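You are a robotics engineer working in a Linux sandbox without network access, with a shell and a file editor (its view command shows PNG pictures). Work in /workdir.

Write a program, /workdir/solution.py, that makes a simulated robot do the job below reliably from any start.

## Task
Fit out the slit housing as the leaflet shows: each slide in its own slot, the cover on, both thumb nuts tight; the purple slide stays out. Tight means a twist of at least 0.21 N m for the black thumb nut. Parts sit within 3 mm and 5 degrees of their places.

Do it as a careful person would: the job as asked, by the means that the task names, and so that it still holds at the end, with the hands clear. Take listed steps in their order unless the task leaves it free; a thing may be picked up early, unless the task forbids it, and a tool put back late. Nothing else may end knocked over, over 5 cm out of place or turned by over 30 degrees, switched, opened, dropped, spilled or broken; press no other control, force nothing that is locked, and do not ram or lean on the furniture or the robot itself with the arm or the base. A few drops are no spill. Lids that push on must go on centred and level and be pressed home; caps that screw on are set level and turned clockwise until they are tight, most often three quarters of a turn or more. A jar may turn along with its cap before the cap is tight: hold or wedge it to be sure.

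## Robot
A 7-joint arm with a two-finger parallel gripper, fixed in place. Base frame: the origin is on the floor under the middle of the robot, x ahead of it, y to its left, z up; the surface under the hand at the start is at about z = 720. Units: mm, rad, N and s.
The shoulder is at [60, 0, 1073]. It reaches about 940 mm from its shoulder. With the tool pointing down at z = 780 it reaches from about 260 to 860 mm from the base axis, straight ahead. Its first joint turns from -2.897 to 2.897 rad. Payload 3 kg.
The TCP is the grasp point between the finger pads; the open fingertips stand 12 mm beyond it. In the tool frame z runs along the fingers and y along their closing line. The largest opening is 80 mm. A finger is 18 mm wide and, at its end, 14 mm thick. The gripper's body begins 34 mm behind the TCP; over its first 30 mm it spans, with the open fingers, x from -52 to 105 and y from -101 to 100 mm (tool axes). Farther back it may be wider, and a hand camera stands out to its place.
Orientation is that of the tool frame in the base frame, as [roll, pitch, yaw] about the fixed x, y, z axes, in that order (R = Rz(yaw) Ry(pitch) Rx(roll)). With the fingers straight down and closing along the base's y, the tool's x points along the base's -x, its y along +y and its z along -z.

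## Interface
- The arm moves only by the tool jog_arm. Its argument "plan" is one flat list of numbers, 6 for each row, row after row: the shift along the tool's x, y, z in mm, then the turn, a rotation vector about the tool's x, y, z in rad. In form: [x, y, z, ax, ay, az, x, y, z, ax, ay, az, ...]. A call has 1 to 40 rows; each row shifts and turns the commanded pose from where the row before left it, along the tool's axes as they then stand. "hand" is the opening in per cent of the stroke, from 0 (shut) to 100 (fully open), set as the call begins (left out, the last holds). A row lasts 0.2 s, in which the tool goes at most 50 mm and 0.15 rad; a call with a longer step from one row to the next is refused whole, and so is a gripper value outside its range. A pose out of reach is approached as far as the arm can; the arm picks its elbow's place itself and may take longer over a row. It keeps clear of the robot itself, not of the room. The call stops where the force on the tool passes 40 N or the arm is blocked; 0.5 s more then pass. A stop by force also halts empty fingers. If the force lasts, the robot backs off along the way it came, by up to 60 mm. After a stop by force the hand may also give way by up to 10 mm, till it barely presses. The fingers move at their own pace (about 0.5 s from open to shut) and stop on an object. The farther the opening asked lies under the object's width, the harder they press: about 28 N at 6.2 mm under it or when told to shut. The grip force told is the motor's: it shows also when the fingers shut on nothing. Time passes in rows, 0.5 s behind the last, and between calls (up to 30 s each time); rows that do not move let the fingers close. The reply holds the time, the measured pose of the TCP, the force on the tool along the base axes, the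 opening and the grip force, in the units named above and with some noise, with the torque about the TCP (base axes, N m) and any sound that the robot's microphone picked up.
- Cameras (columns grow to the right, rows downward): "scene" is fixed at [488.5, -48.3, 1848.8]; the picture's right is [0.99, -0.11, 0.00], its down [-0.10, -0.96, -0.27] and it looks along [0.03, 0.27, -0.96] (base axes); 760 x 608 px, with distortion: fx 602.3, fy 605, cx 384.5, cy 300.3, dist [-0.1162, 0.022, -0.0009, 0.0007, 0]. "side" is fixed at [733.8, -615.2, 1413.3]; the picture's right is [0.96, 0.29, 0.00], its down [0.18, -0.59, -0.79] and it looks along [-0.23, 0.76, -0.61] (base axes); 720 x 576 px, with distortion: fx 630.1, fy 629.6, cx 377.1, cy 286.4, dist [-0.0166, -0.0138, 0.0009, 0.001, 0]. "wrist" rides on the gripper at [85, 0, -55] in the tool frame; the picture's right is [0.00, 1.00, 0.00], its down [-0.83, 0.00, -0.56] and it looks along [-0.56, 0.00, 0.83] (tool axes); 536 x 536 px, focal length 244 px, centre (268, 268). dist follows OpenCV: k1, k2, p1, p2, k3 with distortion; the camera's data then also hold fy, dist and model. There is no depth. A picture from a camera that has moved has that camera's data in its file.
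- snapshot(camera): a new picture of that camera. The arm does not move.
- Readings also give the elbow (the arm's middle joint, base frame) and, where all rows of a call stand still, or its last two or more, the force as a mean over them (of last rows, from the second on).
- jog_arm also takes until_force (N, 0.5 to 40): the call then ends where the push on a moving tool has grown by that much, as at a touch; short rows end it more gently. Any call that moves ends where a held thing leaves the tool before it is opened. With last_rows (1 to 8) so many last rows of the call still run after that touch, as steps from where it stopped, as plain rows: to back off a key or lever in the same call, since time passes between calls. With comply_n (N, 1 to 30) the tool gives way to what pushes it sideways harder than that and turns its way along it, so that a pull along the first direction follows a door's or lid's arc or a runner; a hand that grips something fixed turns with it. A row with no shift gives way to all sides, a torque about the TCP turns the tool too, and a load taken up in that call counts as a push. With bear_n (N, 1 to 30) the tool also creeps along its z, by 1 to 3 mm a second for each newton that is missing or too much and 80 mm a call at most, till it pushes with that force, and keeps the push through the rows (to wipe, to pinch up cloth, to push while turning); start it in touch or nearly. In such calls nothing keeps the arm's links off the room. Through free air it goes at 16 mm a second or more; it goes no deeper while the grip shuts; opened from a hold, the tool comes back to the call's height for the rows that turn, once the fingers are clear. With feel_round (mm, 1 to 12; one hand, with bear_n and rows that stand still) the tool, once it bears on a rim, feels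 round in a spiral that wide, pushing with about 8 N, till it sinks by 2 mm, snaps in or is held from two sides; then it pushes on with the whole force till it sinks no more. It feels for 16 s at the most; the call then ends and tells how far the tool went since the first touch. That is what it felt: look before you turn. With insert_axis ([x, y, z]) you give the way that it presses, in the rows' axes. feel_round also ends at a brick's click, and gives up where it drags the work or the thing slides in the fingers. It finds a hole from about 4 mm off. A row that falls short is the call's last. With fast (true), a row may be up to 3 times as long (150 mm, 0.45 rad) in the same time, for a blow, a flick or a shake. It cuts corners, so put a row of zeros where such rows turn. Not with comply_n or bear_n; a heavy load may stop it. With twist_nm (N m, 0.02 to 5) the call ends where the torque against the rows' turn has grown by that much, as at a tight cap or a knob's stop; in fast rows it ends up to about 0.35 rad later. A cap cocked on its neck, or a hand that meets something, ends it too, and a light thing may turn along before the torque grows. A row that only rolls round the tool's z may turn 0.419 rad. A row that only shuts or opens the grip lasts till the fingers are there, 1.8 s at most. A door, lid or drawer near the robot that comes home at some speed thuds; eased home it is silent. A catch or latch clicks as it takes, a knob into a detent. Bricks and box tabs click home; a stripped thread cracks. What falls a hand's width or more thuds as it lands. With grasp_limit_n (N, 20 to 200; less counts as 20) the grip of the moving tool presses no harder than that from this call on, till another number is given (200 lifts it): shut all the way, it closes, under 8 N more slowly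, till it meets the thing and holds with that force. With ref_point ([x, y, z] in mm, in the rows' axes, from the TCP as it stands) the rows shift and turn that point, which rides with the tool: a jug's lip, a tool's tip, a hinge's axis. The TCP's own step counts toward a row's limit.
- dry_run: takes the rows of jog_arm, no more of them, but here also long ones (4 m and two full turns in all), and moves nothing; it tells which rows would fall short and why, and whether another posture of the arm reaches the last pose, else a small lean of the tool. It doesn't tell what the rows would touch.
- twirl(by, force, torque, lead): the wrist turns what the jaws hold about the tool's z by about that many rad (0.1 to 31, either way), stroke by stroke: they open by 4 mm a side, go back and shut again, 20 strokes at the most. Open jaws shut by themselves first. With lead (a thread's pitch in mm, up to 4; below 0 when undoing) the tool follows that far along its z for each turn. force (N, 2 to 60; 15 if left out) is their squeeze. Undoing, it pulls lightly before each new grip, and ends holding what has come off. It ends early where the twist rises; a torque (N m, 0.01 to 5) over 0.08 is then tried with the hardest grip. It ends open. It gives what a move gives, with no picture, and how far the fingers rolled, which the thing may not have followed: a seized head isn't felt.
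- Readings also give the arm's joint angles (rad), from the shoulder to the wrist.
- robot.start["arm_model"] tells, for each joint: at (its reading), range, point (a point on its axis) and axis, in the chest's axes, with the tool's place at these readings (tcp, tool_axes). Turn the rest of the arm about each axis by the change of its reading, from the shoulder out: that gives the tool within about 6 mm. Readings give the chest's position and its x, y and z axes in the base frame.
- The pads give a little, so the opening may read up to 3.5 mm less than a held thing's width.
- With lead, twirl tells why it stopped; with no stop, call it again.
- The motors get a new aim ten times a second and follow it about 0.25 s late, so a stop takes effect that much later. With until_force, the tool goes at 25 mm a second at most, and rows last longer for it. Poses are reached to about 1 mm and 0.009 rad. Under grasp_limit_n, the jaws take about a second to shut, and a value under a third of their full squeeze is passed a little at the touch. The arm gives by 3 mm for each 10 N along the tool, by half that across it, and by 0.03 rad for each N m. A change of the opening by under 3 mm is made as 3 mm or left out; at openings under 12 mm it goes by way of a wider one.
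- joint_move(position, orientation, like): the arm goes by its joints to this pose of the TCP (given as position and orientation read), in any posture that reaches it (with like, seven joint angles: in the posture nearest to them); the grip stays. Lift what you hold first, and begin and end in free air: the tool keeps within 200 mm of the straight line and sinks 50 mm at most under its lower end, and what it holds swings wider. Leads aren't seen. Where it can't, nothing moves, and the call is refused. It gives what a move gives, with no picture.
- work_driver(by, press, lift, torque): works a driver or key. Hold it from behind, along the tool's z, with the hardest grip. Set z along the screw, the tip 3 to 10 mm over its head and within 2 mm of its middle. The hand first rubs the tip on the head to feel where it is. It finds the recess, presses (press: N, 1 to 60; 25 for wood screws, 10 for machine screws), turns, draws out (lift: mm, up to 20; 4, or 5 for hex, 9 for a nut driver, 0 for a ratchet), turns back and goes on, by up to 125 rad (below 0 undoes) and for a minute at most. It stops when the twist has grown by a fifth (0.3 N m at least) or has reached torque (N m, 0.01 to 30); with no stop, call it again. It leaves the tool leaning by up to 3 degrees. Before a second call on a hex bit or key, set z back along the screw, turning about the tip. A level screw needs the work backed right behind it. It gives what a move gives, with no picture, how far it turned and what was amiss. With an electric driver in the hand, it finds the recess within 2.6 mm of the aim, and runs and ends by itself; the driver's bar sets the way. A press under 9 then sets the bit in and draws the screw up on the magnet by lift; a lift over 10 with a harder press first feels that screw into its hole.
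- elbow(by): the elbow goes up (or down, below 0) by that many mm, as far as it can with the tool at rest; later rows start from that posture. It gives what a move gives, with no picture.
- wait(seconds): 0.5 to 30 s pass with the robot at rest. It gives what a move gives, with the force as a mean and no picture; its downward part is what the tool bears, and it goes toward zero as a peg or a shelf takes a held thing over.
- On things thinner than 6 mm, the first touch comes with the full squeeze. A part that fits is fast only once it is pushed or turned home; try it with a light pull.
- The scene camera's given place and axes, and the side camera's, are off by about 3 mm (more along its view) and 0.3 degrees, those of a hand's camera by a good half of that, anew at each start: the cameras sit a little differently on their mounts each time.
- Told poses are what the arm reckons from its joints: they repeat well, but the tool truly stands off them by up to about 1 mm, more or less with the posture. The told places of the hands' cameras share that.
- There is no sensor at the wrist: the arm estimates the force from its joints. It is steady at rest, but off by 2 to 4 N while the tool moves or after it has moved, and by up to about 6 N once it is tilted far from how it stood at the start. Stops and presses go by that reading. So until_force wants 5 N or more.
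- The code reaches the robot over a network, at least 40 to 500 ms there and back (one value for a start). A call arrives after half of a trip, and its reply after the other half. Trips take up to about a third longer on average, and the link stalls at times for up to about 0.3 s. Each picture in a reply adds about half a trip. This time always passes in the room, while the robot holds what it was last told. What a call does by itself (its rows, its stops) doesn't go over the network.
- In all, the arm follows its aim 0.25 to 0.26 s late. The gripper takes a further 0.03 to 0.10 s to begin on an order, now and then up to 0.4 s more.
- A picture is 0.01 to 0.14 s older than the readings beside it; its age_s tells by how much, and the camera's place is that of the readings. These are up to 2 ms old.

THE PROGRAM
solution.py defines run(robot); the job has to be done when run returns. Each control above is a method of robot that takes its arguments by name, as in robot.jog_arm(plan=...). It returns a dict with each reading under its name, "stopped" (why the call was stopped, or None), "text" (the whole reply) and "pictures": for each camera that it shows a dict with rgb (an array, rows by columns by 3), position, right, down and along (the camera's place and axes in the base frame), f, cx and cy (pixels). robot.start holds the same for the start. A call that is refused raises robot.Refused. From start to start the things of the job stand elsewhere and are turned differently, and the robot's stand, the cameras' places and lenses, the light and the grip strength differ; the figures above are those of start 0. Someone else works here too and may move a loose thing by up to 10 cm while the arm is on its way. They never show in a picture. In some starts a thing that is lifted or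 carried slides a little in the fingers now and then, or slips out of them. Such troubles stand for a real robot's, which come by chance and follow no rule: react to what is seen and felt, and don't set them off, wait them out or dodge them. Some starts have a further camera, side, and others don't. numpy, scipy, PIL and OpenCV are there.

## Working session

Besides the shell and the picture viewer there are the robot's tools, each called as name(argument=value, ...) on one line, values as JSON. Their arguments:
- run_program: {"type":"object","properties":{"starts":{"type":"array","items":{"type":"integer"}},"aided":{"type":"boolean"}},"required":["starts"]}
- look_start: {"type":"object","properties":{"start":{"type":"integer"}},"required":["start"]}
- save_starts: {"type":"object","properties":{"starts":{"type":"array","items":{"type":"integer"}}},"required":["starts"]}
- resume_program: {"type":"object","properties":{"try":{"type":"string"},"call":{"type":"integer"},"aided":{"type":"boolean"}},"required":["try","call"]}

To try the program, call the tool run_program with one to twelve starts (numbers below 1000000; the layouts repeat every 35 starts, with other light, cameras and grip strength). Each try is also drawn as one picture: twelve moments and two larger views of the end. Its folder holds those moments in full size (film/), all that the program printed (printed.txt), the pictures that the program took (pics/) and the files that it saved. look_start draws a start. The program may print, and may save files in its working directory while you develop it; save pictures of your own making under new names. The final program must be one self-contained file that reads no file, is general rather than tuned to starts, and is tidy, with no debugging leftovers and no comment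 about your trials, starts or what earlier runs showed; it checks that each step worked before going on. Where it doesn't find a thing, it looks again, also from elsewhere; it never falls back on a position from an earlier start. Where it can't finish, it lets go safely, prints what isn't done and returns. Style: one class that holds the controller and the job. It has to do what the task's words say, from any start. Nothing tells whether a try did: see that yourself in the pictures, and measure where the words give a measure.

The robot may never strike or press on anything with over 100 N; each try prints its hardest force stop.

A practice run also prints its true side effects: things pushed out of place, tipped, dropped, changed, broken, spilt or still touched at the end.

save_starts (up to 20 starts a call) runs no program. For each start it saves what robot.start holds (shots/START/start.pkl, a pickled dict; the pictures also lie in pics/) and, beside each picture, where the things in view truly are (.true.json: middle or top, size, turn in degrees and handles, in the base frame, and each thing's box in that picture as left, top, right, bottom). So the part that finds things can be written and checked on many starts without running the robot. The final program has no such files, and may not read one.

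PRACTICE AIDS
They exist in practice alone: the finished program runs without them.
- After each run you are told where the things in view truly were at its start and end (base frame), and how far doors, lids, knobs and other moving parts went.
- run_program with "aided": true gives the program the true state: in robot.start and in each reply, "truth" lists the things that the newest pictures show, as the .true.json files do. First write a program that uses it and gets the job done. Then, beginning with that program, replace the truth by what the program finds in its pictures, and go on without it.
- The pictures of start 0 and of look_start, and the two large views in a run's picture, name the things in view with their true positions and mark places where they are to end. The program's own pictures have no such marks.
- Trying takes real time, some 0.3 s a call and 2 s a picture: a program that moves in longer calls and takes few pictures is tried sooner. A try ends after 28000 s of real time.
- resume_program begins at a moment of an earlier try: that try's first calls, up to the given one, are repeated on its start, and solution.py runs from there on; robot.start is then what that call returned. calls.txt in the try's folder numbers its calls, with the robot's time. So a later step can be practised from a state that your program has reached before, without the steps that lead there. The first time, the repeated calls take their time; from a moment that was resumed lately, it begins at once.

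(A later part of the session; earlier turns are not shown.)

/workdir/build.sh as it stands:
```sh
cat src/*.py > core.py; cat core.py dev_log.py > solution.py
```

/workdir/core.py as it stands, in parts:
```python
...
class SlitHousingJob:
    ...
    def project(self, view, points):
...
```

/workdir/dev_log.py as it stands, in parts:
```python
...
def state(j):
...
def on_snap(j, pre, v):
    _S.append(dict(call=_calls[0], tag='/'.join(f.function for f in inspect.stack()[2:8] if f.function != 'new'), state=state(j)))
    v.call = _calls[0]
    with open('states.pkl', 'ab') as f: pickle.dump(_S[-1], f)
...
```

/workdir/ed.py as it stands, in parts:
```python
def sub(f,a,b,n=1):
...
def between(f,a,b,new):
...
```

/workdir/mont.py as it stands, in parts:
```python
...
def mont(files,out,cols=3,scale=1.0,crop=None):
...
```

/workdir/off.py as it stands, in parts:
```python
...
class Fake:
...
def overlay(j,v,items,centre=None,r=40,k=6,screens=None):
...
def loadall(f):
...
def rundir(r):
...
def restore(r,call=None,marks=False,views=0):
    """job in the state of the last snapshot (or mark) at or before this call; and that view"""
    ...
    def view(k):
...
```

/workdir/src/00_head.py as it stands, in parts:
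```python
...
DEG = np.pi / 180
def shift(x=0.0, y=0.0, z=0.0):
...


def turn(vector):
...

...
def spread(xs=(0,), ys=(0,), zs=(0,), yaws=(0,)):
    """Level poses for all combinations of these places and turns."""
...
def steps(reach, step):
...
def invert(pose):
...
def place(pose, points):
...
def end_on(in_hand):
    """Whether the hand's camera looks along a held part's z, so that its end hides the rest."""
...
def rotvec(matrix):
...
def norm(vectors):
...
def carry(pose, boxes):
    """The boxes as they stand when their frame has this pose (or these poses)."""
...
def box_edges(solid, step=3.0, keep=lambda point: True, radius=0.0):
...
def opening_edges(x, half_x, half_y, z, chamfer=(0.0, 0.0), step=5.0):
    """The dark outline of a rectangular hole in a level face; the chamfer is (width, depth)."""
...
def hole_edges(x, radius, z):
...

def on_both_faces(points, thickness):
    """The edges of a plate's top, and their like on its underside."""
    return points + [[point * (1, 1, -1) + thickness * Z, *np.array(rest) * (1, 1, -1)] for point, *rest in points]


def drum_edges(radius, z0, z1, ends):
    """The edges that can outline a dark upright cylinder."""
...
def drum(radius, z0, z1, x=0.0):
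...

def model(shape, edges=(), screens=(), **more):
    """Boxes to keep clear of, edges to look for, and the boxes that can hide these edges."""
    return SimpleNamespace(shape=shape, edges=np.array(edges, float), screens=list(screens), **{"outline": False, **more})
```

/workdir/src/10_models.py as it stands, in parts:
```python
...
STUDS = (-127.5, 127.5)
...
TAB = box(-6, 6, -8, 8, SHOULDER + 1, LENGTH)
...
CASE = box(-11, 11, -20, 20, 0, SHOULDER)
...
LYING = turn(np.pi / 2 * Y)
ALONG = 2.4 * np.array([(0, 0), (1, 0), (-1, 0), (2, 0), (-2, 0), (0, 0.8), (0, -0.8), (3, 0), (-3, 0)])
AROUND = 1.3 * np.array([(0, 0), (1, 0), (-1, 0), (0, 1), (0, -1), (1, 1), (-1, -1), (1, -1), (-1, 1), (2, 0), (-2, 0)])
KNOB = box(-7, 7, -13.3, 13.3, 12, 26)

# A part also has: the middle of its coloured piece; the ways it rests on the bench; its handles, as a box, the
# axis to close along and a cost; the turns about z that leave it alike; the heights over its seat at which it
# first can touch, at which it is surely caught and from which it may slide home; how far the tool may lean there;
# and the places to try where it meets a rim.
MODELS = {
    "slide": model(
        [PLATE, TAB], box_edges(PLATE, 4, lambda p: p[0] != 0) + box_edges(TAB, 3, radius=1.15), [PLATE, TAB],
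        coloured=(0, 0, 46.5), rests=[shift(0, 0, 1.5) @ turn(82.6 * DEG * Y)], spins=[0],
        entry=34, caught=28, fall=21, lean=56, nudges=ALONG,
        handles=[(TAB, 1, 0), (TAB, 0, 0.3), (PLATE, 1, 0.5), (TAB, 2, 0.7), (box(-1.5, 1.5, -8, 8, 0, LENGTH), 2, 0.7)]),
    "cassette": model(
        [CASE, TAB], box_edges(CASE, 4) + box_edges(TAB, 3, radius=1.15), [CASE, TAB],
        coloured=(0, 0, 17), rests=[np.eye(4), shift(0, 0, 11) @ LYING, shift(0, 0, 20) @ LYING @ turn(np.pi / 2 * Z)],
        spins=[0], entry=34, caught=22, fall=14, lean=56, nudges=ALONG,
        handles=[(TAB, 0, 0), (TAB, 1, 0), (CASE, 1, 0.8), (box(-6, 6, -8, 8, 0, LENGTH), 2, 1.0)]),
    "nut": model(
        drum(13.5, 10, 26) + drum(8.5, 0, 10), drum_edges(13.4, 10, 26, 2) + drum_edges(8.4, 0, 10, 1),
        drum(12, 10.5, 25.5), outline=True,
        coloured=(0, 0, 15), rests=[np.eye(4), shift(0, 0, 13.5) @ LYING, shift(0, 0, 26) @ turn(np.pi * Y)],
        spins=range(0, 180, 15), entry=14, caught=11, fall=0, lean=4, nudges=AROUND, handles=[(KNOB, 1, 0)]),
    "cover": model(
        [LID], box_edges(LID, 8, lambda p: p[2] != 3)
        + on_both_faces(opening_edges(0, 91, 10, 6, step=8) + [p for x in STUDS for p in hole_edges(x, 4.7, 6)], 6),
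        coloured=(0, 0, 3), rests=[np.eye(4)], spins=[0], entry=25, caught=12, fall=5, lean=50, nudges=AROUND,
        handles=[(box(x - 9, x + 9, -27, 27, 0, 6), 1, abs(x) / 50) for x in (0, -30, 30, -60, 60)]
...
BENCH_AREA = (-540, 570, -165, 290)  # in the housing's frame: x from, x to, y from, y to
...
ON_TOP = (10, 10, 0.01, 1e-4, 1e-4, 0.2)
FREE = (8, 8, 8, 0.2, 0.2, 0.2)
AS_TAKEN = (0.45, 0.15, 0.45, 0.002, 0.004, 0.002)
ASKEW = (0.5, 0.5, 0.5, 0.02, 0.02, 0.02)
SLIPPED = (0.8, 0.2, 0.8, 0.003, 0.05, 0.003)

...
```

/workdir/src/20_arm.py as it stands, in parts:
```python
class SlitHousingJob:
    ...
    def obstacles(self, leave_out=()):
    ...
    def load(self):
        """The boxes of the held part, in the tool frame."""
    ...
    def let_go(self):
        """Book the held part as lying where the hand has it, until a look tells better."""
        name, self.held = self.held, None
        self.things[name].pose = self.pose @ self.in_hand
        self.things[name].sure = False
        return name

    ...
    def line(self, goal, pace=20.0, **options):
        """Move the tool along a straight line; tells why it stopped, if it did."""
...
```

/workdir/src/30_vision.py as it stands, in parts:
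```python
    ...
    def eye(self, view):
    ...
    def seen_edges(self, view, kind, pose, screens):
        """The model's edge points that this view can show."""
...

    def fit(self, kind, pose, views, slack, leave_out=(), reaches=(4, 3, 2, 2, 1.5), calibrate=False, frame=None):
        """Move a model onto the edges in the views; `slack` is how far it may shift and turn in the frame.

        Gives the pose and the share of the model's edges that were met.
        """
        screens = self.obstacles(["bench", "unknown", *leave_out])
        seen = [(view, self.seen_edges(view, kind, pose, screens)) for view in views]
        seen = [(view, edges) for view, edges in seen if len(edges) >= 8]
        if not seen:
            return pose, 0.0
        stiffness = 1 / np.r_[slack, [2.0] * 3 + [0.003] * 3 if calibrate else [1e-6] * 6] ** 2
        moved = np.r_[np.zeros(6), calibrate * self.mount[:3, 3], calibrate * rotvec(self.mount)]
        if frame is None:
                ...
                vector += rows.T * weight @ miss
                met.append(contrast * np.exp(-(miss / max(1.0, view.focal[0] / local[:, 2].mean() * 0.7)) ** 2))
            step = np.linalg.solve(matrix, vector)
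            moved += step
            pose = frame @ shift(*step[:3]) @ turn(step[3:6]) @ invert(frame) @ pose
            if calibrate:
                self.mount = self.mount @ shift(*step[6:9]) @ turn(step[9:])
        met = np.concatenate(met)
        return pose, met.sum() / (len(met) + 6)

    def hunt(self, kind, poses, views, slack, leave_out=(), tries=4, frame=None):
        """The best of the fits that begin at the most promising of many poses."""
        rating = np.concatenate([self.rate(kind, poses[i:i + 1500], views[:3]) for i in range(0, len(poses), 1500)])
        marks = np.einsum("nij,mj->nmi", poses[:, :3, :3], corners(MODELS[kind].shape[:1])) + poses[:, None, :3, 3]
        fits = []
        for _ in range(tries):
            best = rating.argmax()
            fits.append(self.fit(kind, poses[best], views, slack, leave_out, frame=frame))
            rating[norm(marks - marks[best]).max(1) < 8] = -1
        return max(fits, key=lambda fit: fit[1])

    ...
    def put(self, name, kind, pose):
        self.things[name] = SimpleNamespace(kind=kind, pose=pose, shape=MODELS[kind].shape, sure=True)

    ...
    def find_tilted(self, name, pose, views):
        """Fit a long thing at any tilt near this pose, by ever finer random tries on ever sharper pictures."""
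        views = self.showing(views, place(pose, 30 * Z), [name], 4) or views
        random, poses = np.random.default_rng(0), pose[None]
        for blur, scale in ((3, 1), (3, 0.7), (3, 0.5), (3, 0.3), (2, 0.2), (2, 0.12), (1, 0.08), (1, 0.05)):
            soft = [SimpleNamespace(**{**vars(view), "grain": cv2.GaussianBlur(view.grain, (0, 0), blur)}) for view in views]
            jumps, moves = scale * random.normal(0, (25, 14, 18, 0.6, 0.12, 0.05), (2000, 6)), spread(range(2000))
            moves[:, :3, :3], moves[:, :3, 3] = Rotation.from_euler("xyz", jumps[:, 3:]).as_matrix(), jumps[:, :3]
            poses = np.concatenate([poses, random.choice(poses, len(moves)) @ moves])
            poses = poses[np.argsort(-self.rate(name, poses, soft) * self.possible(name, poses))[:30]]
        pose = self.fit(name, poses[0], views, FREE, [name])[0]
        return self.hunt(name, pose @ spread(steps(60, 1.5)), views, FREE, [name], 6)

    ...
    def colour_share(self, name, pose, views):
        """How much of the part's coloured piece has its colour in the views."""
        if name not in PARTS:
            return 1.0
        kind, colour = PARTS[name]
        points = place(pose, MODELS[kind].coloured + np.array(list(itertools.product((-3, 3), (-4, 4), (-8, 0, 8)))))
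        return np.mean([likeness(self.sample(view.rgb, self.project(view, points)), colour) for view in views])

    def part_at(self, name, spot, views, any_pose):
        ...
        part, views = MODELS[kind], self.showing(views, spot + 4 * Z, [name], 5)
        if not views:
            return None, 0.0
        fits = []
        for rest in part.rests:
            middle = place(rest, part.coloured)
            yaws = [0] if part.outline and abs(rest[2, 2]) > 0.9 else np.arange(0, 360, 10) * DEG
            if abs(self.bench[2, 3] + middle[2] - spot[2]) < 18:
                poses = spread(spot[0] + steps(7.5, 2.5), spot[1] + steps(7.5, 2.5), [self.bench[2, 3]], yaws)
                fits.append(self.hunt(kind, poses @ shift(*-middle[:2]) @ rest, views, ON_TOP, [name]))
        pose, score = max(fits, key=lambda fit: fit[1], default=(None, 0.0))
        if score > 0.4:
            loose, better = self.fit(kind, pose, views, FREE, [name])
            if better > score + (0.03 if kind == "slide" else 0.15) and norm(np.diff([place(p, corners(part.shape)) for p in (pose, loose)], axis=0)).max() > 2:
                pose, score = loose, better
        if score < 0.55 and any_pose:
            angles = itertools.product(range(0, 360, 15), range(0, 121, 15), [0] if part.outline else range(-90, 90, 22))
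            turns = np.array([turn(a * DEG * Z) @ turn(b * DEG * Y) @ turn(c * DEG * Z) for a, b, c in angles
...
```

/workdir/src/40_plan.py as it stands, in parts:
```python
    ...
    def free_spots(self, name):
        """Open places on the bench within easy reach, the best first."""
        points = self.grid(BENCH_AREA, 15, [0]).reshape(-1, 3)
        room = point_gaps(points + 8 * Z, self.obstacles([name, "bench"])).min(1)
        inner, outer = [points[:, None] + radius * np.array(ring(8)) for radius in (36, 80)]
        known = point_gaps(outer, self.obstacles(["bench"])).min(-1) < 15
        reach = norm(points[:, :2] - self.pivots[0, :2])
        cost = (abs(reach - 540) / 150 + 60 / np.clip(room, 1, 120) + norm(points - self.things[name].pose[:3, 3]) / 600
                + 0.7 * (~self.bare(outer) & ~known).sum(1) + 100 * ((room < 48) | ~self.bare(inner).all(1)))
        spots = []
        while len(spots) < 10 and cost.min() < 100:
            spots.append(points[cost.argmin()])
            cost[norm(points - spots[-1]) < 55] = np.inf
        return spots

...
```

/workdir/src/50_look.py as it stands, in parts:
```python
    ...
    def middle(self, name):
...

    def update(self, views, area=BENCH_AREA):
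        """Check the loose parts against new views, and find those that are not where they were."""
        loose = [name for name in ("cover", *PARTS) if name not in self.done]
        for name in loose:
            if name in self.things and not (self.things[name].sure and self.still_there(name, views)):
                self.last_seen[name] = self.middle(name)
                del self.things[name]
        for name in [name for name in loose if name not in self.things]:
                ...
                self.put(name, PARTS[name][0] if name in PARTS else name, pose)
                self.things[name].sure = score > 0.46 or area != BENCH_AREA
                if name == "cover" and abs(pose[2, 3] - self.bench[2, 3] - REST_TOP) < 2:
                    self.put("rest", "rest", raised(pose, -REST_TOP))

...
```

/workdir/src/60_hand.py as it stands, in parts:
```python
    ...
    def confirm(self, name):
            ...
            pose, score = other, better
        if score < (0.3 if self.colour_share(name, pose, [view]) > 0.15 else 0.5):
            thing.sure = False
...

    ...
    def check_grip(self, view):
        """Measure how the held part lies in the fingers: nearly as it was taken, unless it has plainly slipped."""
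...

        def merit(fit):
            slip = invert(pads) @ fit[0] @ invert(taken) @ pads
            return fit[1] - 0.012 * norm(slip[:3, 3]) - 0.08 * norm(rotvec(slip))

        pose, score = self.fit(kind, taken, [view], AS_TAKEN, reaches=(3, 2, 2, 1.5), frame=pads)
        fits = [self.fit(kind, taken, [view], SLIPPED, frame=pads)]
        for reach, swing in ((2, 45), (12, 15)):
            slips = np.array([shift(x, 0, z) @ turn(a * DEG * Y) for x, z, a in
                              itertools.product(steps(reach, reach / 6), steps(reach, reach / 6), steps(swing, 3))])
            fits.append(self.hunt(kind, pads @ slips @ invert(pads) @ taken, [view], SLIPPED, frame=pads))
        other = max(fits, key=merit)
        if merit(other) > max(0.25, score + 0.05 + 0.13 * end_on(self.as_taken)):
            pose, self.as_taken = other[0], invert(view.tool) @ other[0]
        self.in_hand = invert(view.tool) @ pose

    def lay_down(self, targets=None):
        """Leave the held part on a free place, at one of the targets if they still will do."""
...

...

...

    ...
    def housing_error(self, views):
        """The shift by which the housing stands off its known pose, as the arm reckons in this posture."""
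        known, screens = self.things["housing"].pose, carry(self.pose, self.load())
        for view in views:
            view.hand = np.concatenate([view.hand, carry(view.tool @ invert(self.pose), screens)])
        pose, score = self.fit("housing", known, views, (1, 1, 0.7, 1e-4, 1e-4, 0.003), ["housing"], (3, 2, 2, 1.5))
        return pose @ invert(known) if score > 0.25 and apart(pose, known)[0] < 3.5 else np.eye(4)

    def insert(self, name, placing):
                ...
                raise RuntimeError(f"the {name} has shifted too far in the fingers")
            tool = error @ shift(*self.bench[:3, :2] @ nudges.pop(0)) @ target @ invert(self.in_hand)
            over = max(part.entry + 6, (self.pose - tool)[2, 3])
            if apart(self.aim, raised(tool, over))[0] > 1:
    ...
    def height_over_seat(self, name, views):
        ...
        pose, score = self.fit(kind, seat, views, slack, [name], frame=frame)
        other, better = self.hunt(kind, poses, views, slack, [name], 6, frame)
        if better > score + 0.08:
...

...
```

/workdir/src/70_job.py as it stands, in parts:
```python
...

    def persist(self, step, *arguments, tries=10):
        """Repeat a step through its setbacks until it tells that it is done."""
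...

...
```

View /workdir/v/a.png

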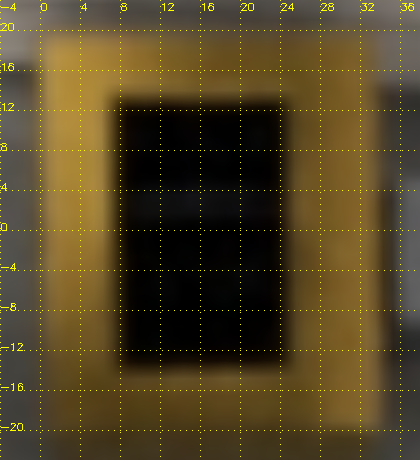

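```bash
cd /workdir && python3 - <<'E'
from ed import *
# models
sub('00_head.py','''def on_both_faces(points, thickness):
    """The edges of a plate's top, and their like on its underside."""
    return points + [[point * (1, 1, -1) + thickness * Z, *np.array(rest) * (1, 1, -1)] for point, *rest in points]
''','''def on_both_faces(points, middle):
    """The edges of a top face and their like on the underside, for a plate whose middle has this pose."""
    return [[place(middle, point * flip), *np.array(rest[:-1]) * flip @ middle[:3, :3].T, rest[-1]]
            for flip in np.array([(1, 1, 1), (1, 1, -1)]) for point, *rest in points]
''')
sub('10_models.py','''        + on_both_faces(opening_edges(0, 91, 10, 6, step=8) + [p for x in STUDS for p in hole_edges(x, 4.7, 6)], 6),
''','''        + on_both_faces(opening_edges(0, 91, 10, 3, step=8) + [p for x in STUDS for p in hole_edges(x, 4.7, 3)],
                        shift(0, 0, 3)),
''')
sub('10_models.py','''        [CASE, TAB], box_edges(CASE, 4) + box_edges(TAB, 3, radius=1.15), [CASE, TAB],
''','''        [CASE, TAB], box_edges(CASE, 4) + box_edges(TAB, 3, radius=1.15)
        + on_both_faces(opening_edges(0, 8.5, 13.3, 11, step=4), shift(0, 0, 16) @ LYING), [CASE, TAB],
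''')
sub('10_models.py','drum(13.5, 10, 26) + drum(8.5, 0, 10), drum_edges(13.4, 10, 26, 2) + drum_edges(8.4, 0, 10, 1),\n        drum(12, 10.5, 25.5)','drum(13.5, 11, 26) + drum(9, 0, 11), drum_edges(13.5, 11, 26, 2) + drum_edges(8.9, 0, 11, 1),\n        drum(12.1, 11.5, 25.5)')
sub('10_models.py','fall=0, lean=4,','fall=0, lean=50,')
sub('10_models.py','coloured=(0, 0, 46.5), rests','coloured=(0, 0, 46.5), dabs=(3, 4, 8), rests')
sub('10_models.py','coloured=(0, 0, 17), rests=[np.eye(4), shift(0, 0, 11) @ LYING, shift(0, 0, 20) @ LYING @ turn(np.pi / 2 * Z)],','coloured=(0, 0, 17), dabs=(8, 16, 13),\n        rests=[np.eye(4), shift(0, 0, 11) @ LYING, shift(0, 0, 20) @ LYING @ turn(np.pi / 2 * Z)],')
sub('10_models.py','coloured=(0, 0, 15), rests=[np.eye(4), shift(0, 0, 13.5) @ LYING, shift(0, 0, 26) @ turn(np.pi * Y)],','coloured=(0, 0, 15), dabs=(3, 4, 8),\n        rests=[np.eye(4), shift(0, 0, 13.5) @ LYING, shift(0, 0, 26) @ turn(np.pi * Y)],')
sub('10_models.py','# A part also has: the middle of its coloured piece; the ways','# A part also has: the middle of its coloured piece, and how far from it the colour is sampled; the ways')
sub('10_models.py','# and the places to try where it meets a rim.','# and the places to try where it meets a rim, across and along the jaws\' closing line.')
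sub('10_models.py','(0, 0.8), (0, -0.8), (3, 0), (-3, 0)])','(3, 0), (-3, 0), (0, 0.8), (0, -0.8), (4, 0), (-4, 0)])')
sub('10_models.py','AROUND = 1.3 * np.array([(0, 0), (1, 0), (-1, 0), (0, 1), (0, -1), (1, 1), (-1, -1), (1, -1), (-1, 1), (2, 0), (-2, 0)])','AROUND = 1.6 * np.array([(0, 0), (1, 0), (-1, 0), (0, 1), (0, -1), (2, 0), (-2, 0), (1, 1), (-1, -1), (1, -1), (-1, 1)])')
sub('10_models.py','SLIPPED = (0.8','SLID = (1.5, 0.2, 1.5, 0.002, 0.004, 0.002)\nSLIPPED = (0.8')
sub('30_vision.py','''        points = place(pose, MODELS[kind].coloured + np.array(list(itertools.product((-3, 3), (-4, 4), (-8, 0, 8)))))
''','''        dabs = np.array(list(itertools.product((-1, 1), (-1, 1), (-1, 0, 1)))) * MODELS[kind].dabs
        points = place(pose, MODELS[kind].coloured + dabs)
''')
sub('30_vision.py','''                poses = spread(spot[0] + steps(7.5, 2.5), spot[1] + steps(7.5, 2.5), [self.bench[2, 3]], yaws)
''','''                offsets = steps(max(part.dabs), 2.5)
                poses = spread(spot[0] + offsets, spot[1] + offsets, [self.bench[2, 3]], yaws)
''')
# fixtures that may be nudged
sub('50_look.py','''    def update(self, views, area=BENCH_AREA):
        """Check the loose parts against new views, and find those that are not where they were."""
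''','''    def follow(self, name, views):
        """Keep track of a thing that only stands on the bench, and so may have been nudged."""
        thing = self.things[name]
        near = [view for view in views if len(self.seen_edges(view, name, thing.pose, self.obstacles([name]))) > 50][:4]
        if len(near) > 1 and (score := self.fit(name, thing.pose, near, AS_TAKEN, [name])[1]) < 0.45:
            poses = thing.pose @ spread(steps(24, 3), steps(30, 2), yaws=steps(6, 1) * DEG)
            pose, better = self.hunt(name, poses, near, ON_TOP, [name])
            if better > max(0.4, score + 0.1):
                thing.pose = pose

    def update(self, views, area=BENCH_AREA):
        """Check the loose parts against new views, and find those that are not where they were."""
        for name in ("leaflet", "block"):
            self.follow(name, views)
''')
sub('30_vision.py','shape=MODELS[kind].shape, sure=True)','shape=MODELS[kind].shape, sure=True, seen_close=False)')
sub('50_look.py','''                self.things[name].sure = score > 0.46 or area != BENCH_AREA
''','''                self.things[name].seen_close = area != BENCH_AREA
                self.things[name].sure = score > 0.46 or area != BENCH_AREA
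''')
sub('20_arm.py','''        self.things[name].sure = False
        return name''','''        self.things[name].sure = self.things[name].seen_close = False
        return name''')
sub('60_hand.py','''        if score < (0.3 if self.colour_share(name, pose, [view]) > 0.15 else 0.5):''','''        if score < (0.3 if thing.seen_close and self.colour_share(name, pose, [view]) > 0.15 else 0.5):''')
between('60_hand.py','        def merit(fit):\n            slip','    def lay_down','''        def merit(fit):
            slip = invert(pads) @ fit[0] @ invert(taken) @ pads
            return fit[1] - 0.01 * norm(slip[:3, 3]) - (1.0 if end_on(self.as_taken) else 0.1) * norm(rotvec(slip))

        pose, score = self.fit(kind, taken, [view], AS_TAKEN, reaches=(3, 2, 2, 1.5), frame=pads)
        fits = [self.fit(kind, taken, [view], slack, frame=pads) for slack in (SLID, SLIPPED)]
        for reach, step, swing, slack in ((3, 1, 0, SLID), (24, 2, 0, SLID), (2, 1, 60, SLIPPED), (24, 2, 48, SLIPPED)):
            slips = np.array([shift(x, 0, z) for x in steps(reach, step) for z in steps(reach, step)])[:, None]
            slips = (slips @ np.array([turn(angle * DEG * Y) for angle in steps(swing, 3)])).reshape(-1, 4, 4)
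            fits.append(self.hunt(kind, pads @ slips @ invert(pads) @ taken, [view], slack, frame=pads))
        other = max(fits, key=merit)
        if merit(other) > max(0.2, score + 0.05):
            pose, self.as_taken = other[0], invert(view.tool) @ other[0]
        self.in_hand = invert(view.tool) @ pose

''')
between('60_hand.py','        known, screens = self.things["housing"].pose','        pose, score = self.fit("housing"','''        known = self.things["housing"].pose
        views = [altered(view, hand=np.concatenate([view.hand, carry(view.tool, self.load())])) for view in views]
''')
sub('30_vision.py','soft = [SimpleNamespace(**{**vars(view), "grain": cv2.GaussianBlur(view.grain, (0, 0), blur)}) for view in views]','soft = [altered(view, grain=cv2.GaussianBlur(view.grain, (0, 0), blur)) for view in views]')
sub('00_head.py','''def model(''','''def altered(record, **changes):
    return SimpleNamespace(**{**vars(record), **changes})


def model(''')
sub('60_hand.py','''            tool = error @ shift(*self.bench[:3, :2] @ nudges.pop(0)) @ target @ invert(self.in_hand)
''','''            tool = error @ target @ invert(self.in_hand)
            across, along = nudges.pop(0)
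            tool = shift(*across * np.cross(tool[:3, 1], Z) + along * tool[:3, 1]) @ tool
''')
sub('70_job.py','tries=10','tries=16')
# keep lay-overs off the bench's edge
sub('40_plan.py','''        cost = (abs(reach - 540) / 150''','''        brink = 3 * (1 + MODELS[self.things[name].kind].outline) * (place(invert(self.bench), points)[:, 1] < -80)
        cost = (brink + abs(reach - 540) / 150''')
E
sh build.sh; export OMP_NUM_THREADS=1 OPENBLAS_NUM_THREADS=1; cat > t22.py <<'E'
# replay check_grip over whole runs with the present code
from off import *
import sys,time
for r in sys.argv[1:]:
    S=loadall(rundir(r)+'/states.pkl'); o=[]; keep=None; t=0; k=0
    for s in S:
        if not s['state']['held']: keep=None; continue
        j,v=restore(r,s['call'])
        if s['tag'].startswith('pick') or keep is None: keep=j.as_taken
        j.as_taken=keep; t0=time.time(); j.check_grip(v); t+=time.time()-t0; k+=1
        D=j.in_hand@invert(keep); keep=j.as_taken; P=v.tool@shift(*j.pinch); D=shift(*-j.pinch)@D@shift(*j.pinch)
        if norm(D[:3,3])>1.2 or norm(rotvec(D))>.02: o.append(f"{s['call']}{j.held[0]}{j.held[-3:]}{'E' if end_on(keep) else ''}({D[0,3]:.1f},{D[2,3]:.1f}|{rotvec(D)[1]/DEG:.0f})")
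    print(r,k,'%.1fs'%(t/k),*o,flush=True)
E
python3 t22.py 026_start2 026_start4 023_start1 > v/o1.txt & python3 t22.py 026_start3 026_start11 026_start13; wait; cat v/o1.txt
```

```text
026_start3 51 0.2s 48ftte(-0.2,20.9|0) 478ftte(-1.3,0.8|2) 502ftte(4.4,5.6|-0) 604ylowE(2.9,-1.8|-0) 634geen(-2.1,1.1|2) 726rred(-0.2,-0.7|3) 860blue(2.1,2.0|-4) 867blue(-1.3,-0.5|-6) 908wite(2.0,-0.3|-4) 996fnutE(-0.2,-0.6|-2) 1018fnut(-2.4,0.7|0) 1145snut(-1.5,0.9|-0)
026_start11 52 0.2s 95stte(-0.4,-0.3|-3) 155geen(-0.3,-0.8|3) 188geen(-0.5,3.4|0) 217rred(-1.6,0.6|-1) 253rred(-5.5,0.1|2) 294rred(-1.0,0.9|7) 388wite(0.3,0.2|-2) 435cverE(-0.8,1.4|-13) 671snut(-0.4,4.0|0) 725snut(-0.4,0.1|2)
026_start13 41 0.2s 127ylow(-2.0,1.0|-8) 155ylow(1.2,-0.1|0) 192geen(0.7,-1.6|0) 233rred(4.0,-3.2|-0) 261rred(-2.0,0.9|3) 301blue(-2.3,1.3|4) 350blue(-24.0,-18.4|-19) 472fnut(-2.3,1.4|-1) 478fnut(-0.3,-1.4|5) 535snut(-2.7,1.9|-0)
026_start2 42 0.2s 108ylow(0.3,0.2|-4) 131ylowE(-2.1,1.6|7) 138ylowE(-1.0,1.1|-1) 176ylowE(2.6,-1.8|0) 200geen(-0.2,-0.4|-2) 204geen(-0.0,-0.0|-2) 305blue(4.3,2.3|0) 380wite(-3.5,1.4|19) 387wite(2.4,1.4|-16) 400wite(2.4,-0.9|54) 430cver(-0.9,1.9|2) 437cver(-2.3,1.6|-1) 461fnut(-2.6,1.5|0) 541snut(-1.5,2.1|2)
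026_start4 53 0.2s 120ylow(-1.8,1.0|5) 366geen(-1.7,1.2|-6) 373geen(0.3,0.3|3) 497rred(-0.6,3.4|0) 519rredE(-2.2,2.8|0) 620wite(-0.2,-0.0|1) 652wite(-3.0,-3.1|-0) 714cver(1.7,5.5|2) 753fnut(-1.6,0.4|0) 921snut(-2.6,1.0|0) 950snut(-2.2,-0.2|0)
023_start1 45 0.2s 122ylow(-0.5,-0.4|-2) 171geen(-1.2,1.0|0) 241rred(-1.9,1.0|-7) 243rred(-2.0,0.7|10) 251rred(2.1,-0.6|-3) 464fnut(-2.7,1.7|0)
```

```bash
cd /workdir && export OMP_NUM_THREADS=1 OPENBLAS_NUM_THREADS=1; cat > g4.py <<'E'
# g4.py run:call ... : held part; green = as taken at the pick, magenta = present check_grip
from off import *
import sys
ims=[]
for a in sys.argv[1:]:
    r,c=a.split(':'); c=int(c); S=loadall(rundir(r)+'/states.pkl')
    first=[s for s in S if s['call']<=c and s['tag'].startswith('pick')][-1]; j,v=restore(r,c); j.as_taken=T=first['state']['as_taken']; k=j.things[j.held].kind
    s0=j.fit(k,v.tool@T,[v],AS_TAKEN,reaches=(3,2,2,1.5))[1]; j.check_grip(v); s1=j.fit(k,v.tool@j.in_hand,[v],AS_TAKEN,reaches=(1.5,))[1]
    ctr=place(v.tool,[0,0,12]); im=overlay(j,v,[(k,v.tool@j.in_hand)],ctr,64,3); u=j.project(v,np.array([ctr]))[0].astype(int)-64
    for p in j.project(v,place(v.tool@T,j.seen_edges(v,k,v.tool@T,np.zeros((0,4,4)))[:,0])): cv2.circle(im,(int((p[0]-u[0]+.5)*3),int((p[1]-u[1]+.5)*3)),1,(0,255,0),-1)
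    cv2.putText(im,f'{r[4:]} {v.call} {s0:.2f}/{s1:.2f}',(3,14),0,.5,(0,255,255)); ims.append(im)
mont(ims,'v/a.png',4 if len(ims)>3 else len(ims))
E
python3 g4.py 026_start2:380 026_start2:387 026_start2:400 026_start13:350 026_start13:127 026_start13:233 023_start1:241 023_start1:243 026_start4:366 026_start4:652 026_start3:867 026_start2:461
```

```text
(no output)
```

View /workdir/v/a.png

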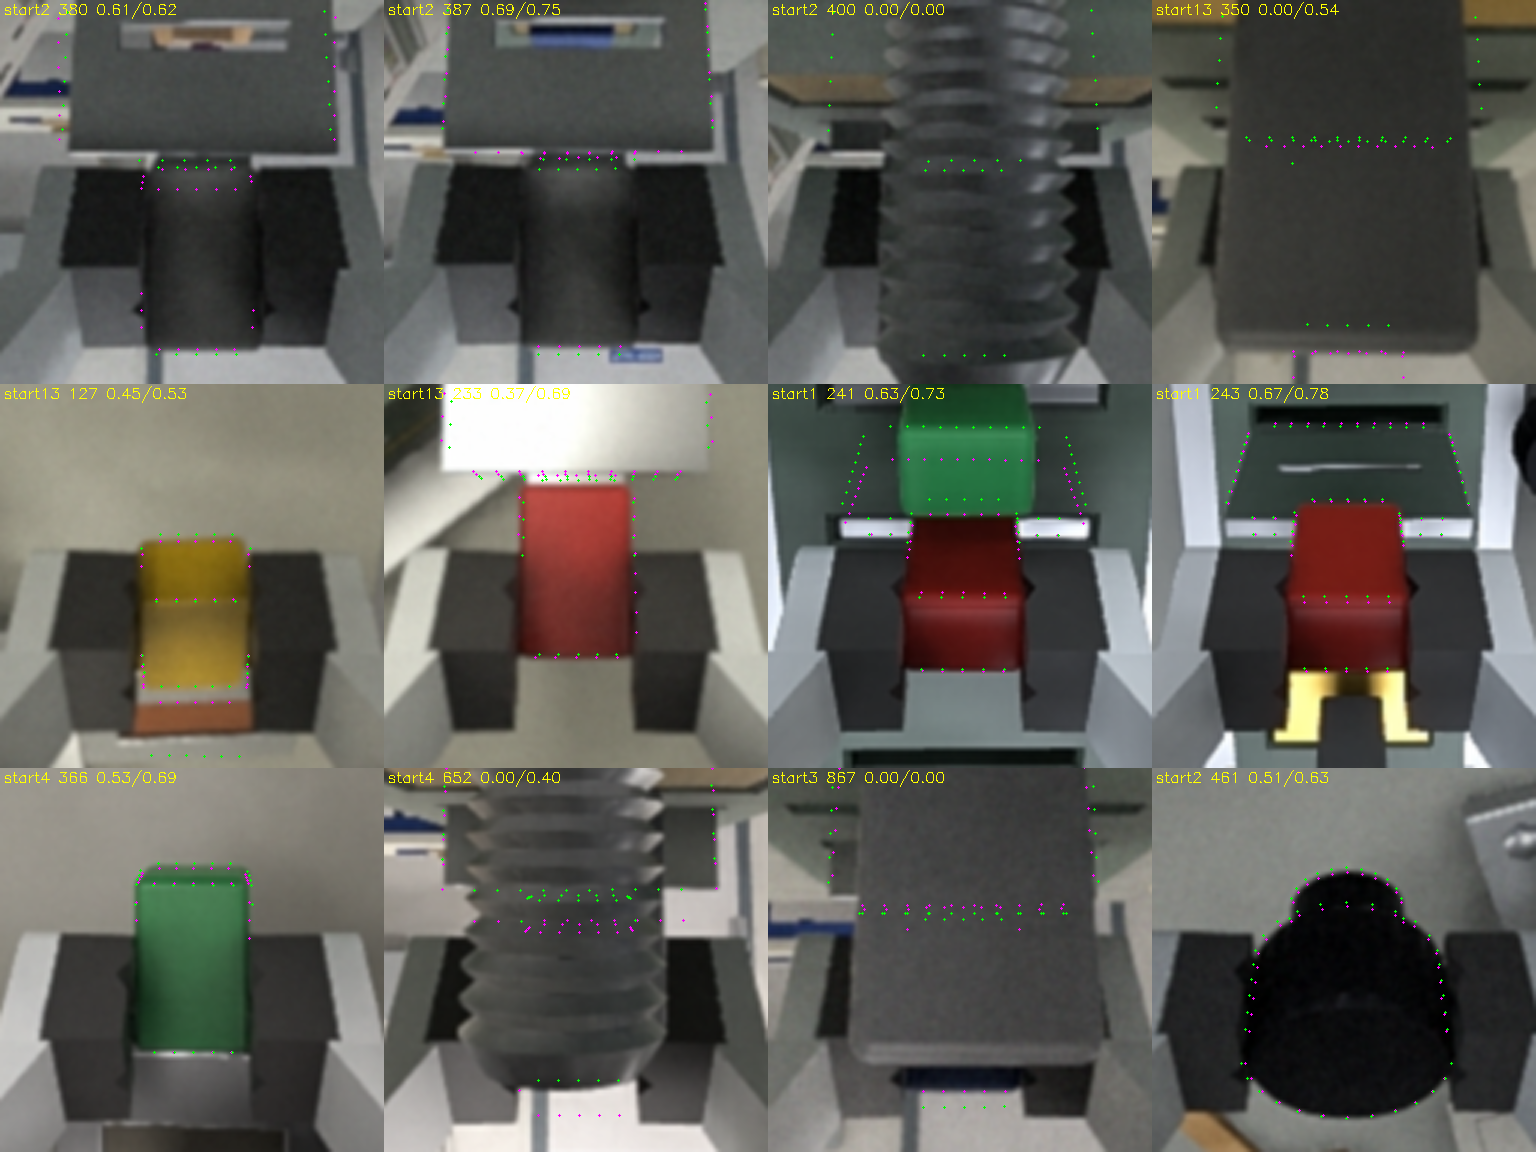

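```bash
cd /workdir && python3 - <<'E'
from ed import *
sub('30_vision.py','''    def fit(self, kind, pose, views, slack, leave_out=(), reaches=(4, 3, 2, 2, 1.5), calibrate=False, frame=None):
        """Move a model onto the edges in the views; `slack` is how far it may shift and turn in the frame.

        Gives the pose and the share of the model's edges that were met.
''','''    def fit(self, kind, pose, views, slack, leave_out=(), reaches=(4, 3, 2, 2, 1.5), calibrate=False, frame=None, doubt=6):
        """Move a model onto the edges in the views; `slack` is how far it may shift and turn in the frame.

        Gives the pose and the share of the model's edge points that were met, with `doubt` more counted as missed.
''')
sub('30_vision.py','(len(met) + 6)','(len(met) + doubt)')
sub('30_vision.py','tries=4, frame=None):','tries=4, **options):')
sub('30_vision.py','slack, leave_out, frame=frame))','slack, leave_out, **options))')
sub('60_hand.py','[name], 6, frame)','[name], 6, frame=frame)')
between('60_hand.py','        def merit(fit):\n            slip','    def lay_down','''        def merit(fit):
            slip = invert(pads) @ fit[0] @ invert(taken) @ pads
            return fit[1] - 0.006 * norm(slip[:3, 3]) - (0.7 if end_on(self.as_taken) else 0.1) * norm(rotvec(slip))

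        pose, score = self.fit(kind, taken, [view], AS_TAKEN, reaches=(3, 2, 2, 1.5), frame=pads, doubt=30)
        fits = [self.fit(kind, taken, [view], slack, frame=pads, doubt=30) for slack in (SLID, SLIPPED)]
        for reach, step, swing, slack in ((3, 1, 0, SLID), (24, 2, 0, SLID), (2, 1, 60, SLIPPED), (24, 2, 48, SLIPPED)):
            slips = np.array([shift(x, 0, z) for x in steps(reach, step) for z in steps(reach, step)])[:, None]
            slips = (slips @ np.array([turn(angle * DEG * Y) for angle in steps(swing, 3)])).reshape(-1, 4, 4)
            fits.append(self.hunt(kind, pads @ slips @ invert(pads) @ taken, [view], slack, frame=pads, doubt=30))
        other = max(fits, key=merit)
        if merit(other) > max(0.2, score + 0.05):
            pose, self.as_taken = other[0], invert(view.tool) @ other[0]
        self.in_hand = invert(view.tool) @ pose

''')
sub('10_models.py','AS_TAKEN = (0.45, 0.15, 0.45, 0.002, 0.004, 0.002)','AS_TAKEN = (0.45, 0.25, 0.45, 0.006, 0.004, 0.006)')
sub('10_models.py','SLID = (1.5, 0.2, 1.5, 0.002, 0.004, 0.002)','SLID = (1.5, 0.25, 1.5, 0.006, 0.004, 0.006)')
sub('10_models.py','SLIPPED = (0.8, 0.2, 0.8, 0.003, 0.05, 0.003)','SLIPPED = (0.8, 0.25, 0.8, 0.006, 0.05, 0.006)')
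sub('10_models.py','drum_edges(13.5, 11, 26, 2) + drum_edges(8.9, 0, 11, 1)','drum_edges(13.2, 11, 26, 2) + drum_edges(8.5, 0, 11, 1)')
sub('10_models.py','drum(12.1, 11.5, 25.5)','drum(11.9, 11.5, 25.5)')
s=open('dev_log.py').read()
s=s.replace("state=state(j)))\n    v.call","state=state(j), truth=_true.get('r', {}).get('truth')))\n    v.call")
open('dev_log.py','w').write(s)
E
sh build.sh; export OMP_NUM_THREADS=1 OPENBLAS_NUM_THREADS=1; python3 t22.py 026_start2 026_start4 023_start1 > v/o1.txt & python3 t22.py 026_start3 026_start11 026_start13; wait; cat v/o1.txt; python3 t17.py | grep "=>"; python3 - <<'E'
from off import *
r='026_start3'; n='first cassette'
for cs in ((55,58,63),(153,156,159)):
    V=[restore(r,c)[1] for c in cs]; j,_=restore(r,cs[-1]); j.things.pop(n,None)
    for t in j.things.values(): t.seen_close=False
    j.update(V,(-160,120,-70,210)); print((invert(j.bench)@j.things[n].pose)[:3].round(1),(invert(j.bench)@j.things['leaflet'].pose)[:2,3])
E
```

```text
026_start3 51 0.2s 48ftte(-0.2,21.0|0) 478ftte(-1.0,0.6|2) 502ftte(4.4,5.6|-0) 592ylowE(-1.0,1.7|7) 604ylowE(1.3,-0.3|1) 640geen(-2.1,1.1|-1) 726rred(-0.2,-0.7|3) 860blue(2.1,2.0|-4) 867blue(-1.3,-0.5|-6) 1002fnut(2.2,-1.6|-0) 1031fnut(-1.9,-0.2|0) 1118snutE(1.4,-1.1|-1)
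026_start11 52 0.2s 95stte(-0.4,-0.3|-3) 155geen(-0.3,-0.8|3) 188geen(-0.6,3.5|0) 217rred(-1.2,0.3|-0) 253rred(-5.6,0.2|2) 294rred(-1.1,1.0|7) 394wite(-0.8,0.8|-2) 435cverE(-0.8,1.3|-13) 671snut(1.2,2.6|2)
026_start13 41 0.2s 127ylow(-5.0,3.2|-0) 155ylow(1.2,-0.0|0) 233rred(3.8,-2.9|0) 261rred(-2.0,0.9|3) 478fnut(-1.7,-0.6|7)
026_start2 42 0.2s 111ylow(0.0,-0.0|-4) 131ylowE(-2.1,1.6|7) 138ylowE(-1.0,1.1|-1) 145ylowE(-1.9,1.7|1) 153ylowE(5.0,-3.7|0) 204geen(-0.3,-0.3|-3) 278rredE(-2.0,1.6|1) 305blue(4.2,2.4|0) 393wite(2.0,-0.3|-3) 430cver(-0.9,1.8|2) 541snut(-0.9,1.8|2)
026_start4 53 0.2s 120ylow(-1.8,0.9|6) 366geen(-1.7,1.2|-6) 373geen(0.3,0.3|3) 465geenE(-0.7,2.1|7) 497rred(-0.6,3.5|0) 714cver(1.7,5.5|2) 950snut(-1.4,-0.6|0)
023_start1 45 0.2s 122ylow(-0.5,-0.4|-2) 138ylowE(-0.4,2.1|8) 171geen(-1.2,1.0|0) 243rred(-1.9,0.9|2) 251rred(1.4,-0.5|-3)
(442, 445, 448) => 0.61 [227. -48.  22.] roll-46 5s
(476, 480, 484) => 0.56 [228. -48.  21.] roll-45 6s
(494, 497, 500) => 0.59 [227. -48.  22.] roll-44 6s
(452, 463, 476, 480, 484, 494) => 0.57 [227. -47.  21.] roll-45 8s
(448, 500) => 0.00 [-373.  -68.   46.] roll-55 5s
[[ -0.    0.    1.  -40.6]
 [ -0.    1.   -0.   79.2]
 [ -1.   -0.   -0.   11. ]] [38.08 79.99]
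[[ -0.    0.    1.  -40.9]
 [ -0.    1.   -0.   79.6]
 [ -1.   -0.   -0.   11. ]] [36.63 97.45]
```

```bash
cd /workdir && sed -i 's/self.obstacles(\[name\]))) > 50\]\[:4\]/self.obstacles([name]))) > 35][:4]/' src/50_look.py && sh build.sh
```

```text
(no output)
```

run_program(starts=[14,15,16,17,18], aided=true)

```text
start 14: the program ran to its end; ended at 1431 s after 582 calls; force stops 0; side effects: none; picture: runs/027_start14/film.png
truly, at the start (base frame, mm): yellow attenuator slide middle [402.0, 574.0, 725.0], turned 128.0 degrees; green nickel filter slide middle [425.0, 332.0, 728.0], turned 45.0 degrees; red divergence slit slide middle [427.0, 666.0, 725.0], turned 129.0 degrees; blue beam mask slide middle [288.0, 665.0, 725.0], turned 142.0 degrees; white scatter slit slide middle [435.0, 251.0, 725.0], turned 177.0 degrees; brass foil cassette middle [243.0, 474.0, 749.0], turned -80.0 degrees; brass foil cassette middle [479.0, 610.0, 749.0], turned -67.0 degrees; slotted cover middle [823.0, 169.0, 737.0], turned 56.0 degrees; black thumb nut middle [538.0, 171.0, 733.0], turned -5.0 degrees; black thumb nut middle [626.0, 137.0, 733.0], turned -27.0 degrees; purple pinhole slide middle [286.0, 556.0, 759.0], turned -45.0 degrees; slide block middle [297.0, 545.0, 736.0], turned -45.0 degrees
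truly, at the end (base frame, mm): yellow attenuator slide middle [479.0, 363.0, 766.0], turned -45.0 degrees; green nickel filter slide middle [496.0, 346.0, 766.0], turned 135.0 degrees; red divergence slit slide middle [512.0, 328.0, 766.0], turned 135.0 degrees; blue beam mask slide middle [530.0, 312.0, 766.0], turned 135.0 degrees; white scatter slit slide middle [547.0, 295.0, 766.0], turned 135.0 degrees; brass foil cassette middle [455.0, 386.0, 766.0], turned -45.0 degrees; brass foil cassette middle [570.0, 271.0, 766.0], turned -45.0 degrees; slotted cover middle [513.0, 329.0, 773.0], turned 135.0 degrees; black thumb nut middle [422.0, 419.0, 789.0], turned 48.0 degrees; black thumb nut middle [603.0, 238.0, 789.0], turned -43.0 degrees; leaflet middle [645.0, 427.0, 853.0], turned -44.0 degrees; purple pinhole slide middle [286.0, 556.0, 759.0], turned -45.0 degrees; slide block middle [297.0, 545.0, 736.0], turned -45.0 degrees; cover rest middle [823.0, 169.0, 727.0], turned -34.0 degrees
The slit housing is fitted out.

start 15: the program ran to its end; ended at 1291 s after 605 calls; force stops 0; side effects: none; picture: runs/027_start15/film.png
truly, at the start (base frame, mm): yellow attenuator slide middle [573.0, -452.0, 725.0], turned 82.0 degrees; green nickel filter slide middle [525.0, -251.0, 725.0], turned 58.0 degrees; red divergence slit slide middle [337.0, -489.0, 728.0], turned -45.0 degrees; blue beam mask slide middle [488.0, -308.0, 725.0], turned -83.0 degrees; white scatter slit slide middle [468.0, -404.0, 728.0], turned -125.0 degrees; brass foil cassette middle [713.0, -302.0, 749.0], turned -107.0 degrees; brass foil cassette middle [601.0, -207.0, 749.0], turned -95.0 degrees; slotted cover middle [121.0, -824.0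, 737.0], turned -67.0 degrees; black thumb nut middle [238.0, -523.0, 733.0], turned 122.0 degrees; black thumb nut middle [207.0, -612.0, 733.0], turned 121.0 degrees
truly, at the end (base frame, mm): yellow attenuator slide middle [398.0, -514.0, 766.0], turned -135.0 degrees; green nickel filter slide middle [381.0, -531.0, 766.0], turned 45.0 degrees; red divergence slit slide middle [364.0, -548.0, 766.0], turned 44.0 degrees; blue beam mask slide middle [348.0, -565.0, 766.0], turned 45.0 degrees; white scatter slit slide middle [330.0, -582.0, 766.0], turned 45.0 degrees; brass foil cassette middle [422.0, -490.0, 766.0], turned 45.0 degrees; brass foil cassette middle [308.0, -605.0, 766.0], turned -135.0 degrees; slotted cover middle [365.0, -548.0, 773.0], turned 45.0 degrees; black thumb nut middle [274.0, -639.0, 789.0], turned -168.0 degrees; black thumb nut middle [455.0, -457.0, 789.0], turned -162.0 degrees; leaflet middle [467.0, -701.0, 853.0], turned -132.0 degrees; purple pinhole slide middle [591.0, -321.0, 759.0], turned -135.0 degrees; slide block middle [580.0, -332.0, 736.0], turned -135.0 degrees
Setback: the red is not where it was.
Setback: the white is not where it was.
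The slit housing is fitted out.

start 16: the program ran to its end; ended at 1281 s after 599 calls; force stops 0; side effects: none; picture: runs/027_start16/film.png
truly, at the start (base frame, mm): yellow attenuator slide middle [510.0, 584.0, 725.0], turned -113.0 degrees; green nickel filter slide middle [323.0, 378.0, 725.0], turned -171.0 degrees; red divergence slit slide middle [545.0, 181.0, 725.0], turned 89.0 degrees; blue beam mask slide middle [467.0, 485.0, 725.0], turned 96.0 degrees; white scatter slit slide middle [288.0, 441.0, 725.0], turned -38.0 degrees; brass foil cassette middle [501.0, 662.0, 749.0], turned -35.0 degrees; brass foil cassette middle [379.0, 340.0, 749.0], turned 177.0 degrees; slotted cover middle [863.0, 123.0, 737.0], turned 47.0 degrees; black thumb nut middle [659.0, 88.0, 733.0], turned 16.0 degrees; black thumb nut middle [580.0, 71.0, 733.0], turned -80.0 degrees; leaflet middle [701.0, 386.0, 853.0], turned -46.0 degrees
truly, at the end (base frame, mm): yellow attenuator slide middle [550.0, 292.0, 766.0], turned -45.0 degrees; green nickel filter slide middle [566.0, 275.0, 766.0], turned 135.0 degrees; red divergence slit slide middle [584.0, 258.0, 766.0], turned 135.0 degrees; blue beam mask slide middle [600.0, 242.0, 766.0], turned -45.0 degrees; white scatter slit slide middle [618.0, 224.0, 766.0], turned 135.0 degrees; brass foil cassette middle [526.0, 316.0, 766.0], turned -45.0 degrees; brass foil cassette middle [641.0, 201.0, 766.0], turned 135.0 degrees; slotted cover middle [583.0, 259.0, 773.0], turned -45.0 degrees; black thumb nut middle [493.0, 349.0, 789.0], turned 5.0 degrees; black thumb nut middle [674.0, 168.0, 789.0], turned -95.0 degrees; leaflet middle [701.0, 386.0, 853.0], turned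 -46.0 degrees; purple pinhole slide middle [356.0, 485.0, 759.0], turned -45.0 degrees; slide block middle [368.0, 474.0, 736.0], turned -45.0 degrees; cover rest middle [863.0, 122.0, 727.0], turned -43.0 degrees
Setback: the cover slipped out of the fingers.
The slit housing is fitted out.

start 17: the program ran to its end; ended at 1591 s after 773 calls; force stops 0; side effects: none; picture: runs/027_start17/film.png
truly, at the start (base frame, mm): yellow attenuator slide middle [268.0, 339.0, 725.0], turned 36.0 degrees; green nickel filter slide middle [395.0, 617.0, 725.0], turned 50.0 degrees; red divergence slit slide middle [401.0, 262.0, 725.0], turned 101.0 degrees; blue beam mask slide middle [158.0, 495.0, 725.0], turned 86.0 degrees; white scatter slit slide middle [304.0, 607.0, 725.0], turned -31.0 degrees; brass foil cassette middle [366.0, 522.0, 749.0], turned 141.0 degrees; brass foil cassette middle [115.0, 621.0, 749.0], turned 71.0 degrees; slotted cover middle [731.0, 73.0, 737.0], turned 52.0 degrees; black thumb nut middle [464.0, 170.0, 733.0], turned -67.0 degrees; black thumb nut middle [622.0, 109.0, 733.0], turned -175.0 degrees; cover rest middle [731.0, 73.0, 727.0], turned -38.0 degrees
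truly, at the end (base frame, mm): yellow attenuator slide middle [444.0, 328.0, 766.0], turned -45.0 degrees; green nickel filter slide middle [460.0, 310.0, 766.0], turned -45.0 degrees; red divergence slit slide middle [477.0, 293.0, 766.0], turned 135.0 degrees; blue beam mask slide middle [494.0, 277.0, 766.0], turned 135.0 degrees; white scatter slit slide middle [511.0, 260.0, 766.0], turned 135.0 degrees; brass foil cassette middle [535.0, 236.0, 766.0], turned -45.0 degrees; brass foil cassette middle [419.0, 351.0, 766.0], turned -45.0 degrees; slotted cover middle [477.0, 295.0, 773.0], turned -45.0 degrees; black thumb nut middle [387.0, 384.0, 789.0], turned 69.0 degrees; black thumb nut middle [568.0, 203.0, 789.0], turned 120.0 degrees; leaflet middle [610.0, 411.0, 853.0], turned -48.0 degrees; purple pinhole slide middle [250.0, 520.0, 759.0], turned -45.0 degrees; slide block middle [262.0, 509.0, 736.0], turned -45.0 degrees; cover rest middle [732.0, 74.0, 727.0], turned -38.0 degrees
Setback: the first cassette slipped out of the fingers.
Setback: the first cassette slipped out of the fingers.
Setback: the green slipped out of the fingers.
Setback: the green slipped out of the fingers.
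Setback: the cover slipped out of the fingers.
Setback: the fingers missed the cover.
Setback: the second nut is not where it was.
The slit housing is fitted out.

start 18: the program ran to its end; ended at 1644 s after 740 calls; force stops 0; side effects: none; picture: runs/027_start18/film.png
truly, at the start (base frame, mm): yellow attenuator slide middle [257.0, 359.0, 725.0], turned -125.0 degrees; green nickel filter slide middle [350.0, 492.0, 727.0], turned -45.0 degrees; red divergence slit slide middle [276.0, 701.0, 725.0], turned 85.0 degrees; blue beam mask slide middle [339.0, 626.0, 725.0], turned 47.0 degrees; white scatter slit slide middle [341.0, 312.0, 725.0], turned 140.0 degrees; brass foil cassette middle [223.0, 415.0, 749.0], turned -136.0 degrees; brass foil cassette middle [297.0, 285.0, 749.0], turned -133.0 degrees; slotted cover middle [724.0, 130.0, 737.0], turned 33.0 degrees; black thumb nut middle [551.0, 174.0, 733.0], turned -161.0 degrees; black thumb nut middle [452.0, 227.0, 733.0], turned 125.0 degrees; leaflet middle [600.0, 445.0, 853.0], turned -45.0 degrees; purple pinhole slide middle [215.0, 556.0, 759.0], turned -45.0 degrees; slide block middle [226.0, 544.0, 736.0], turned -45.0 degrees
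truly, at the end (base frame, mm): yellow attenuator slide middle [408.0, 363.0, 766.0], turned 135.0 degrees; green nickel filter slide middle [425.0, 346.0, 766.0], turned 135.0 degrees; red divergence slit slide middle [442.0, 328.0, 766.0], turned 135.0 degrees; blue beam mask slide middle [459.0, 312.0, 766.0], turned 135.0 degrees; white scatter slit slide middle [476.0, 295.0, 766.0], turned 135.0 degrees; brass foil cassette middle [499.0, 272.0, 766.0], turned -45.0 degrees; brass foil cassette middle [385.0, 386.0, 766.0], turned -45.0 degrees; slotted cover middle [443.0, 329.0, 773.0], turned 135.0 degrees; black thumb nut middle [532.0, 238.0, 789.0], turned -141.0 degrees; black thumb nut middle [351.0, 419.0, 789.0], turned 159.0 degrees; leaflet middle [600.0, 445.0, 853.0], turned -45.0 degrees; purple pinhole slide middle [215.0, 556.0, 759.0], turned -45.0 degrees; slide block middle [226.0, 544.0, 736.0], turned -45.0 degrees; cover rest middle [724.0, 130.0, 727.0], turned -57.0 degrees
Setback: the yellow does not go in.
The slit housing is fitted out.
```

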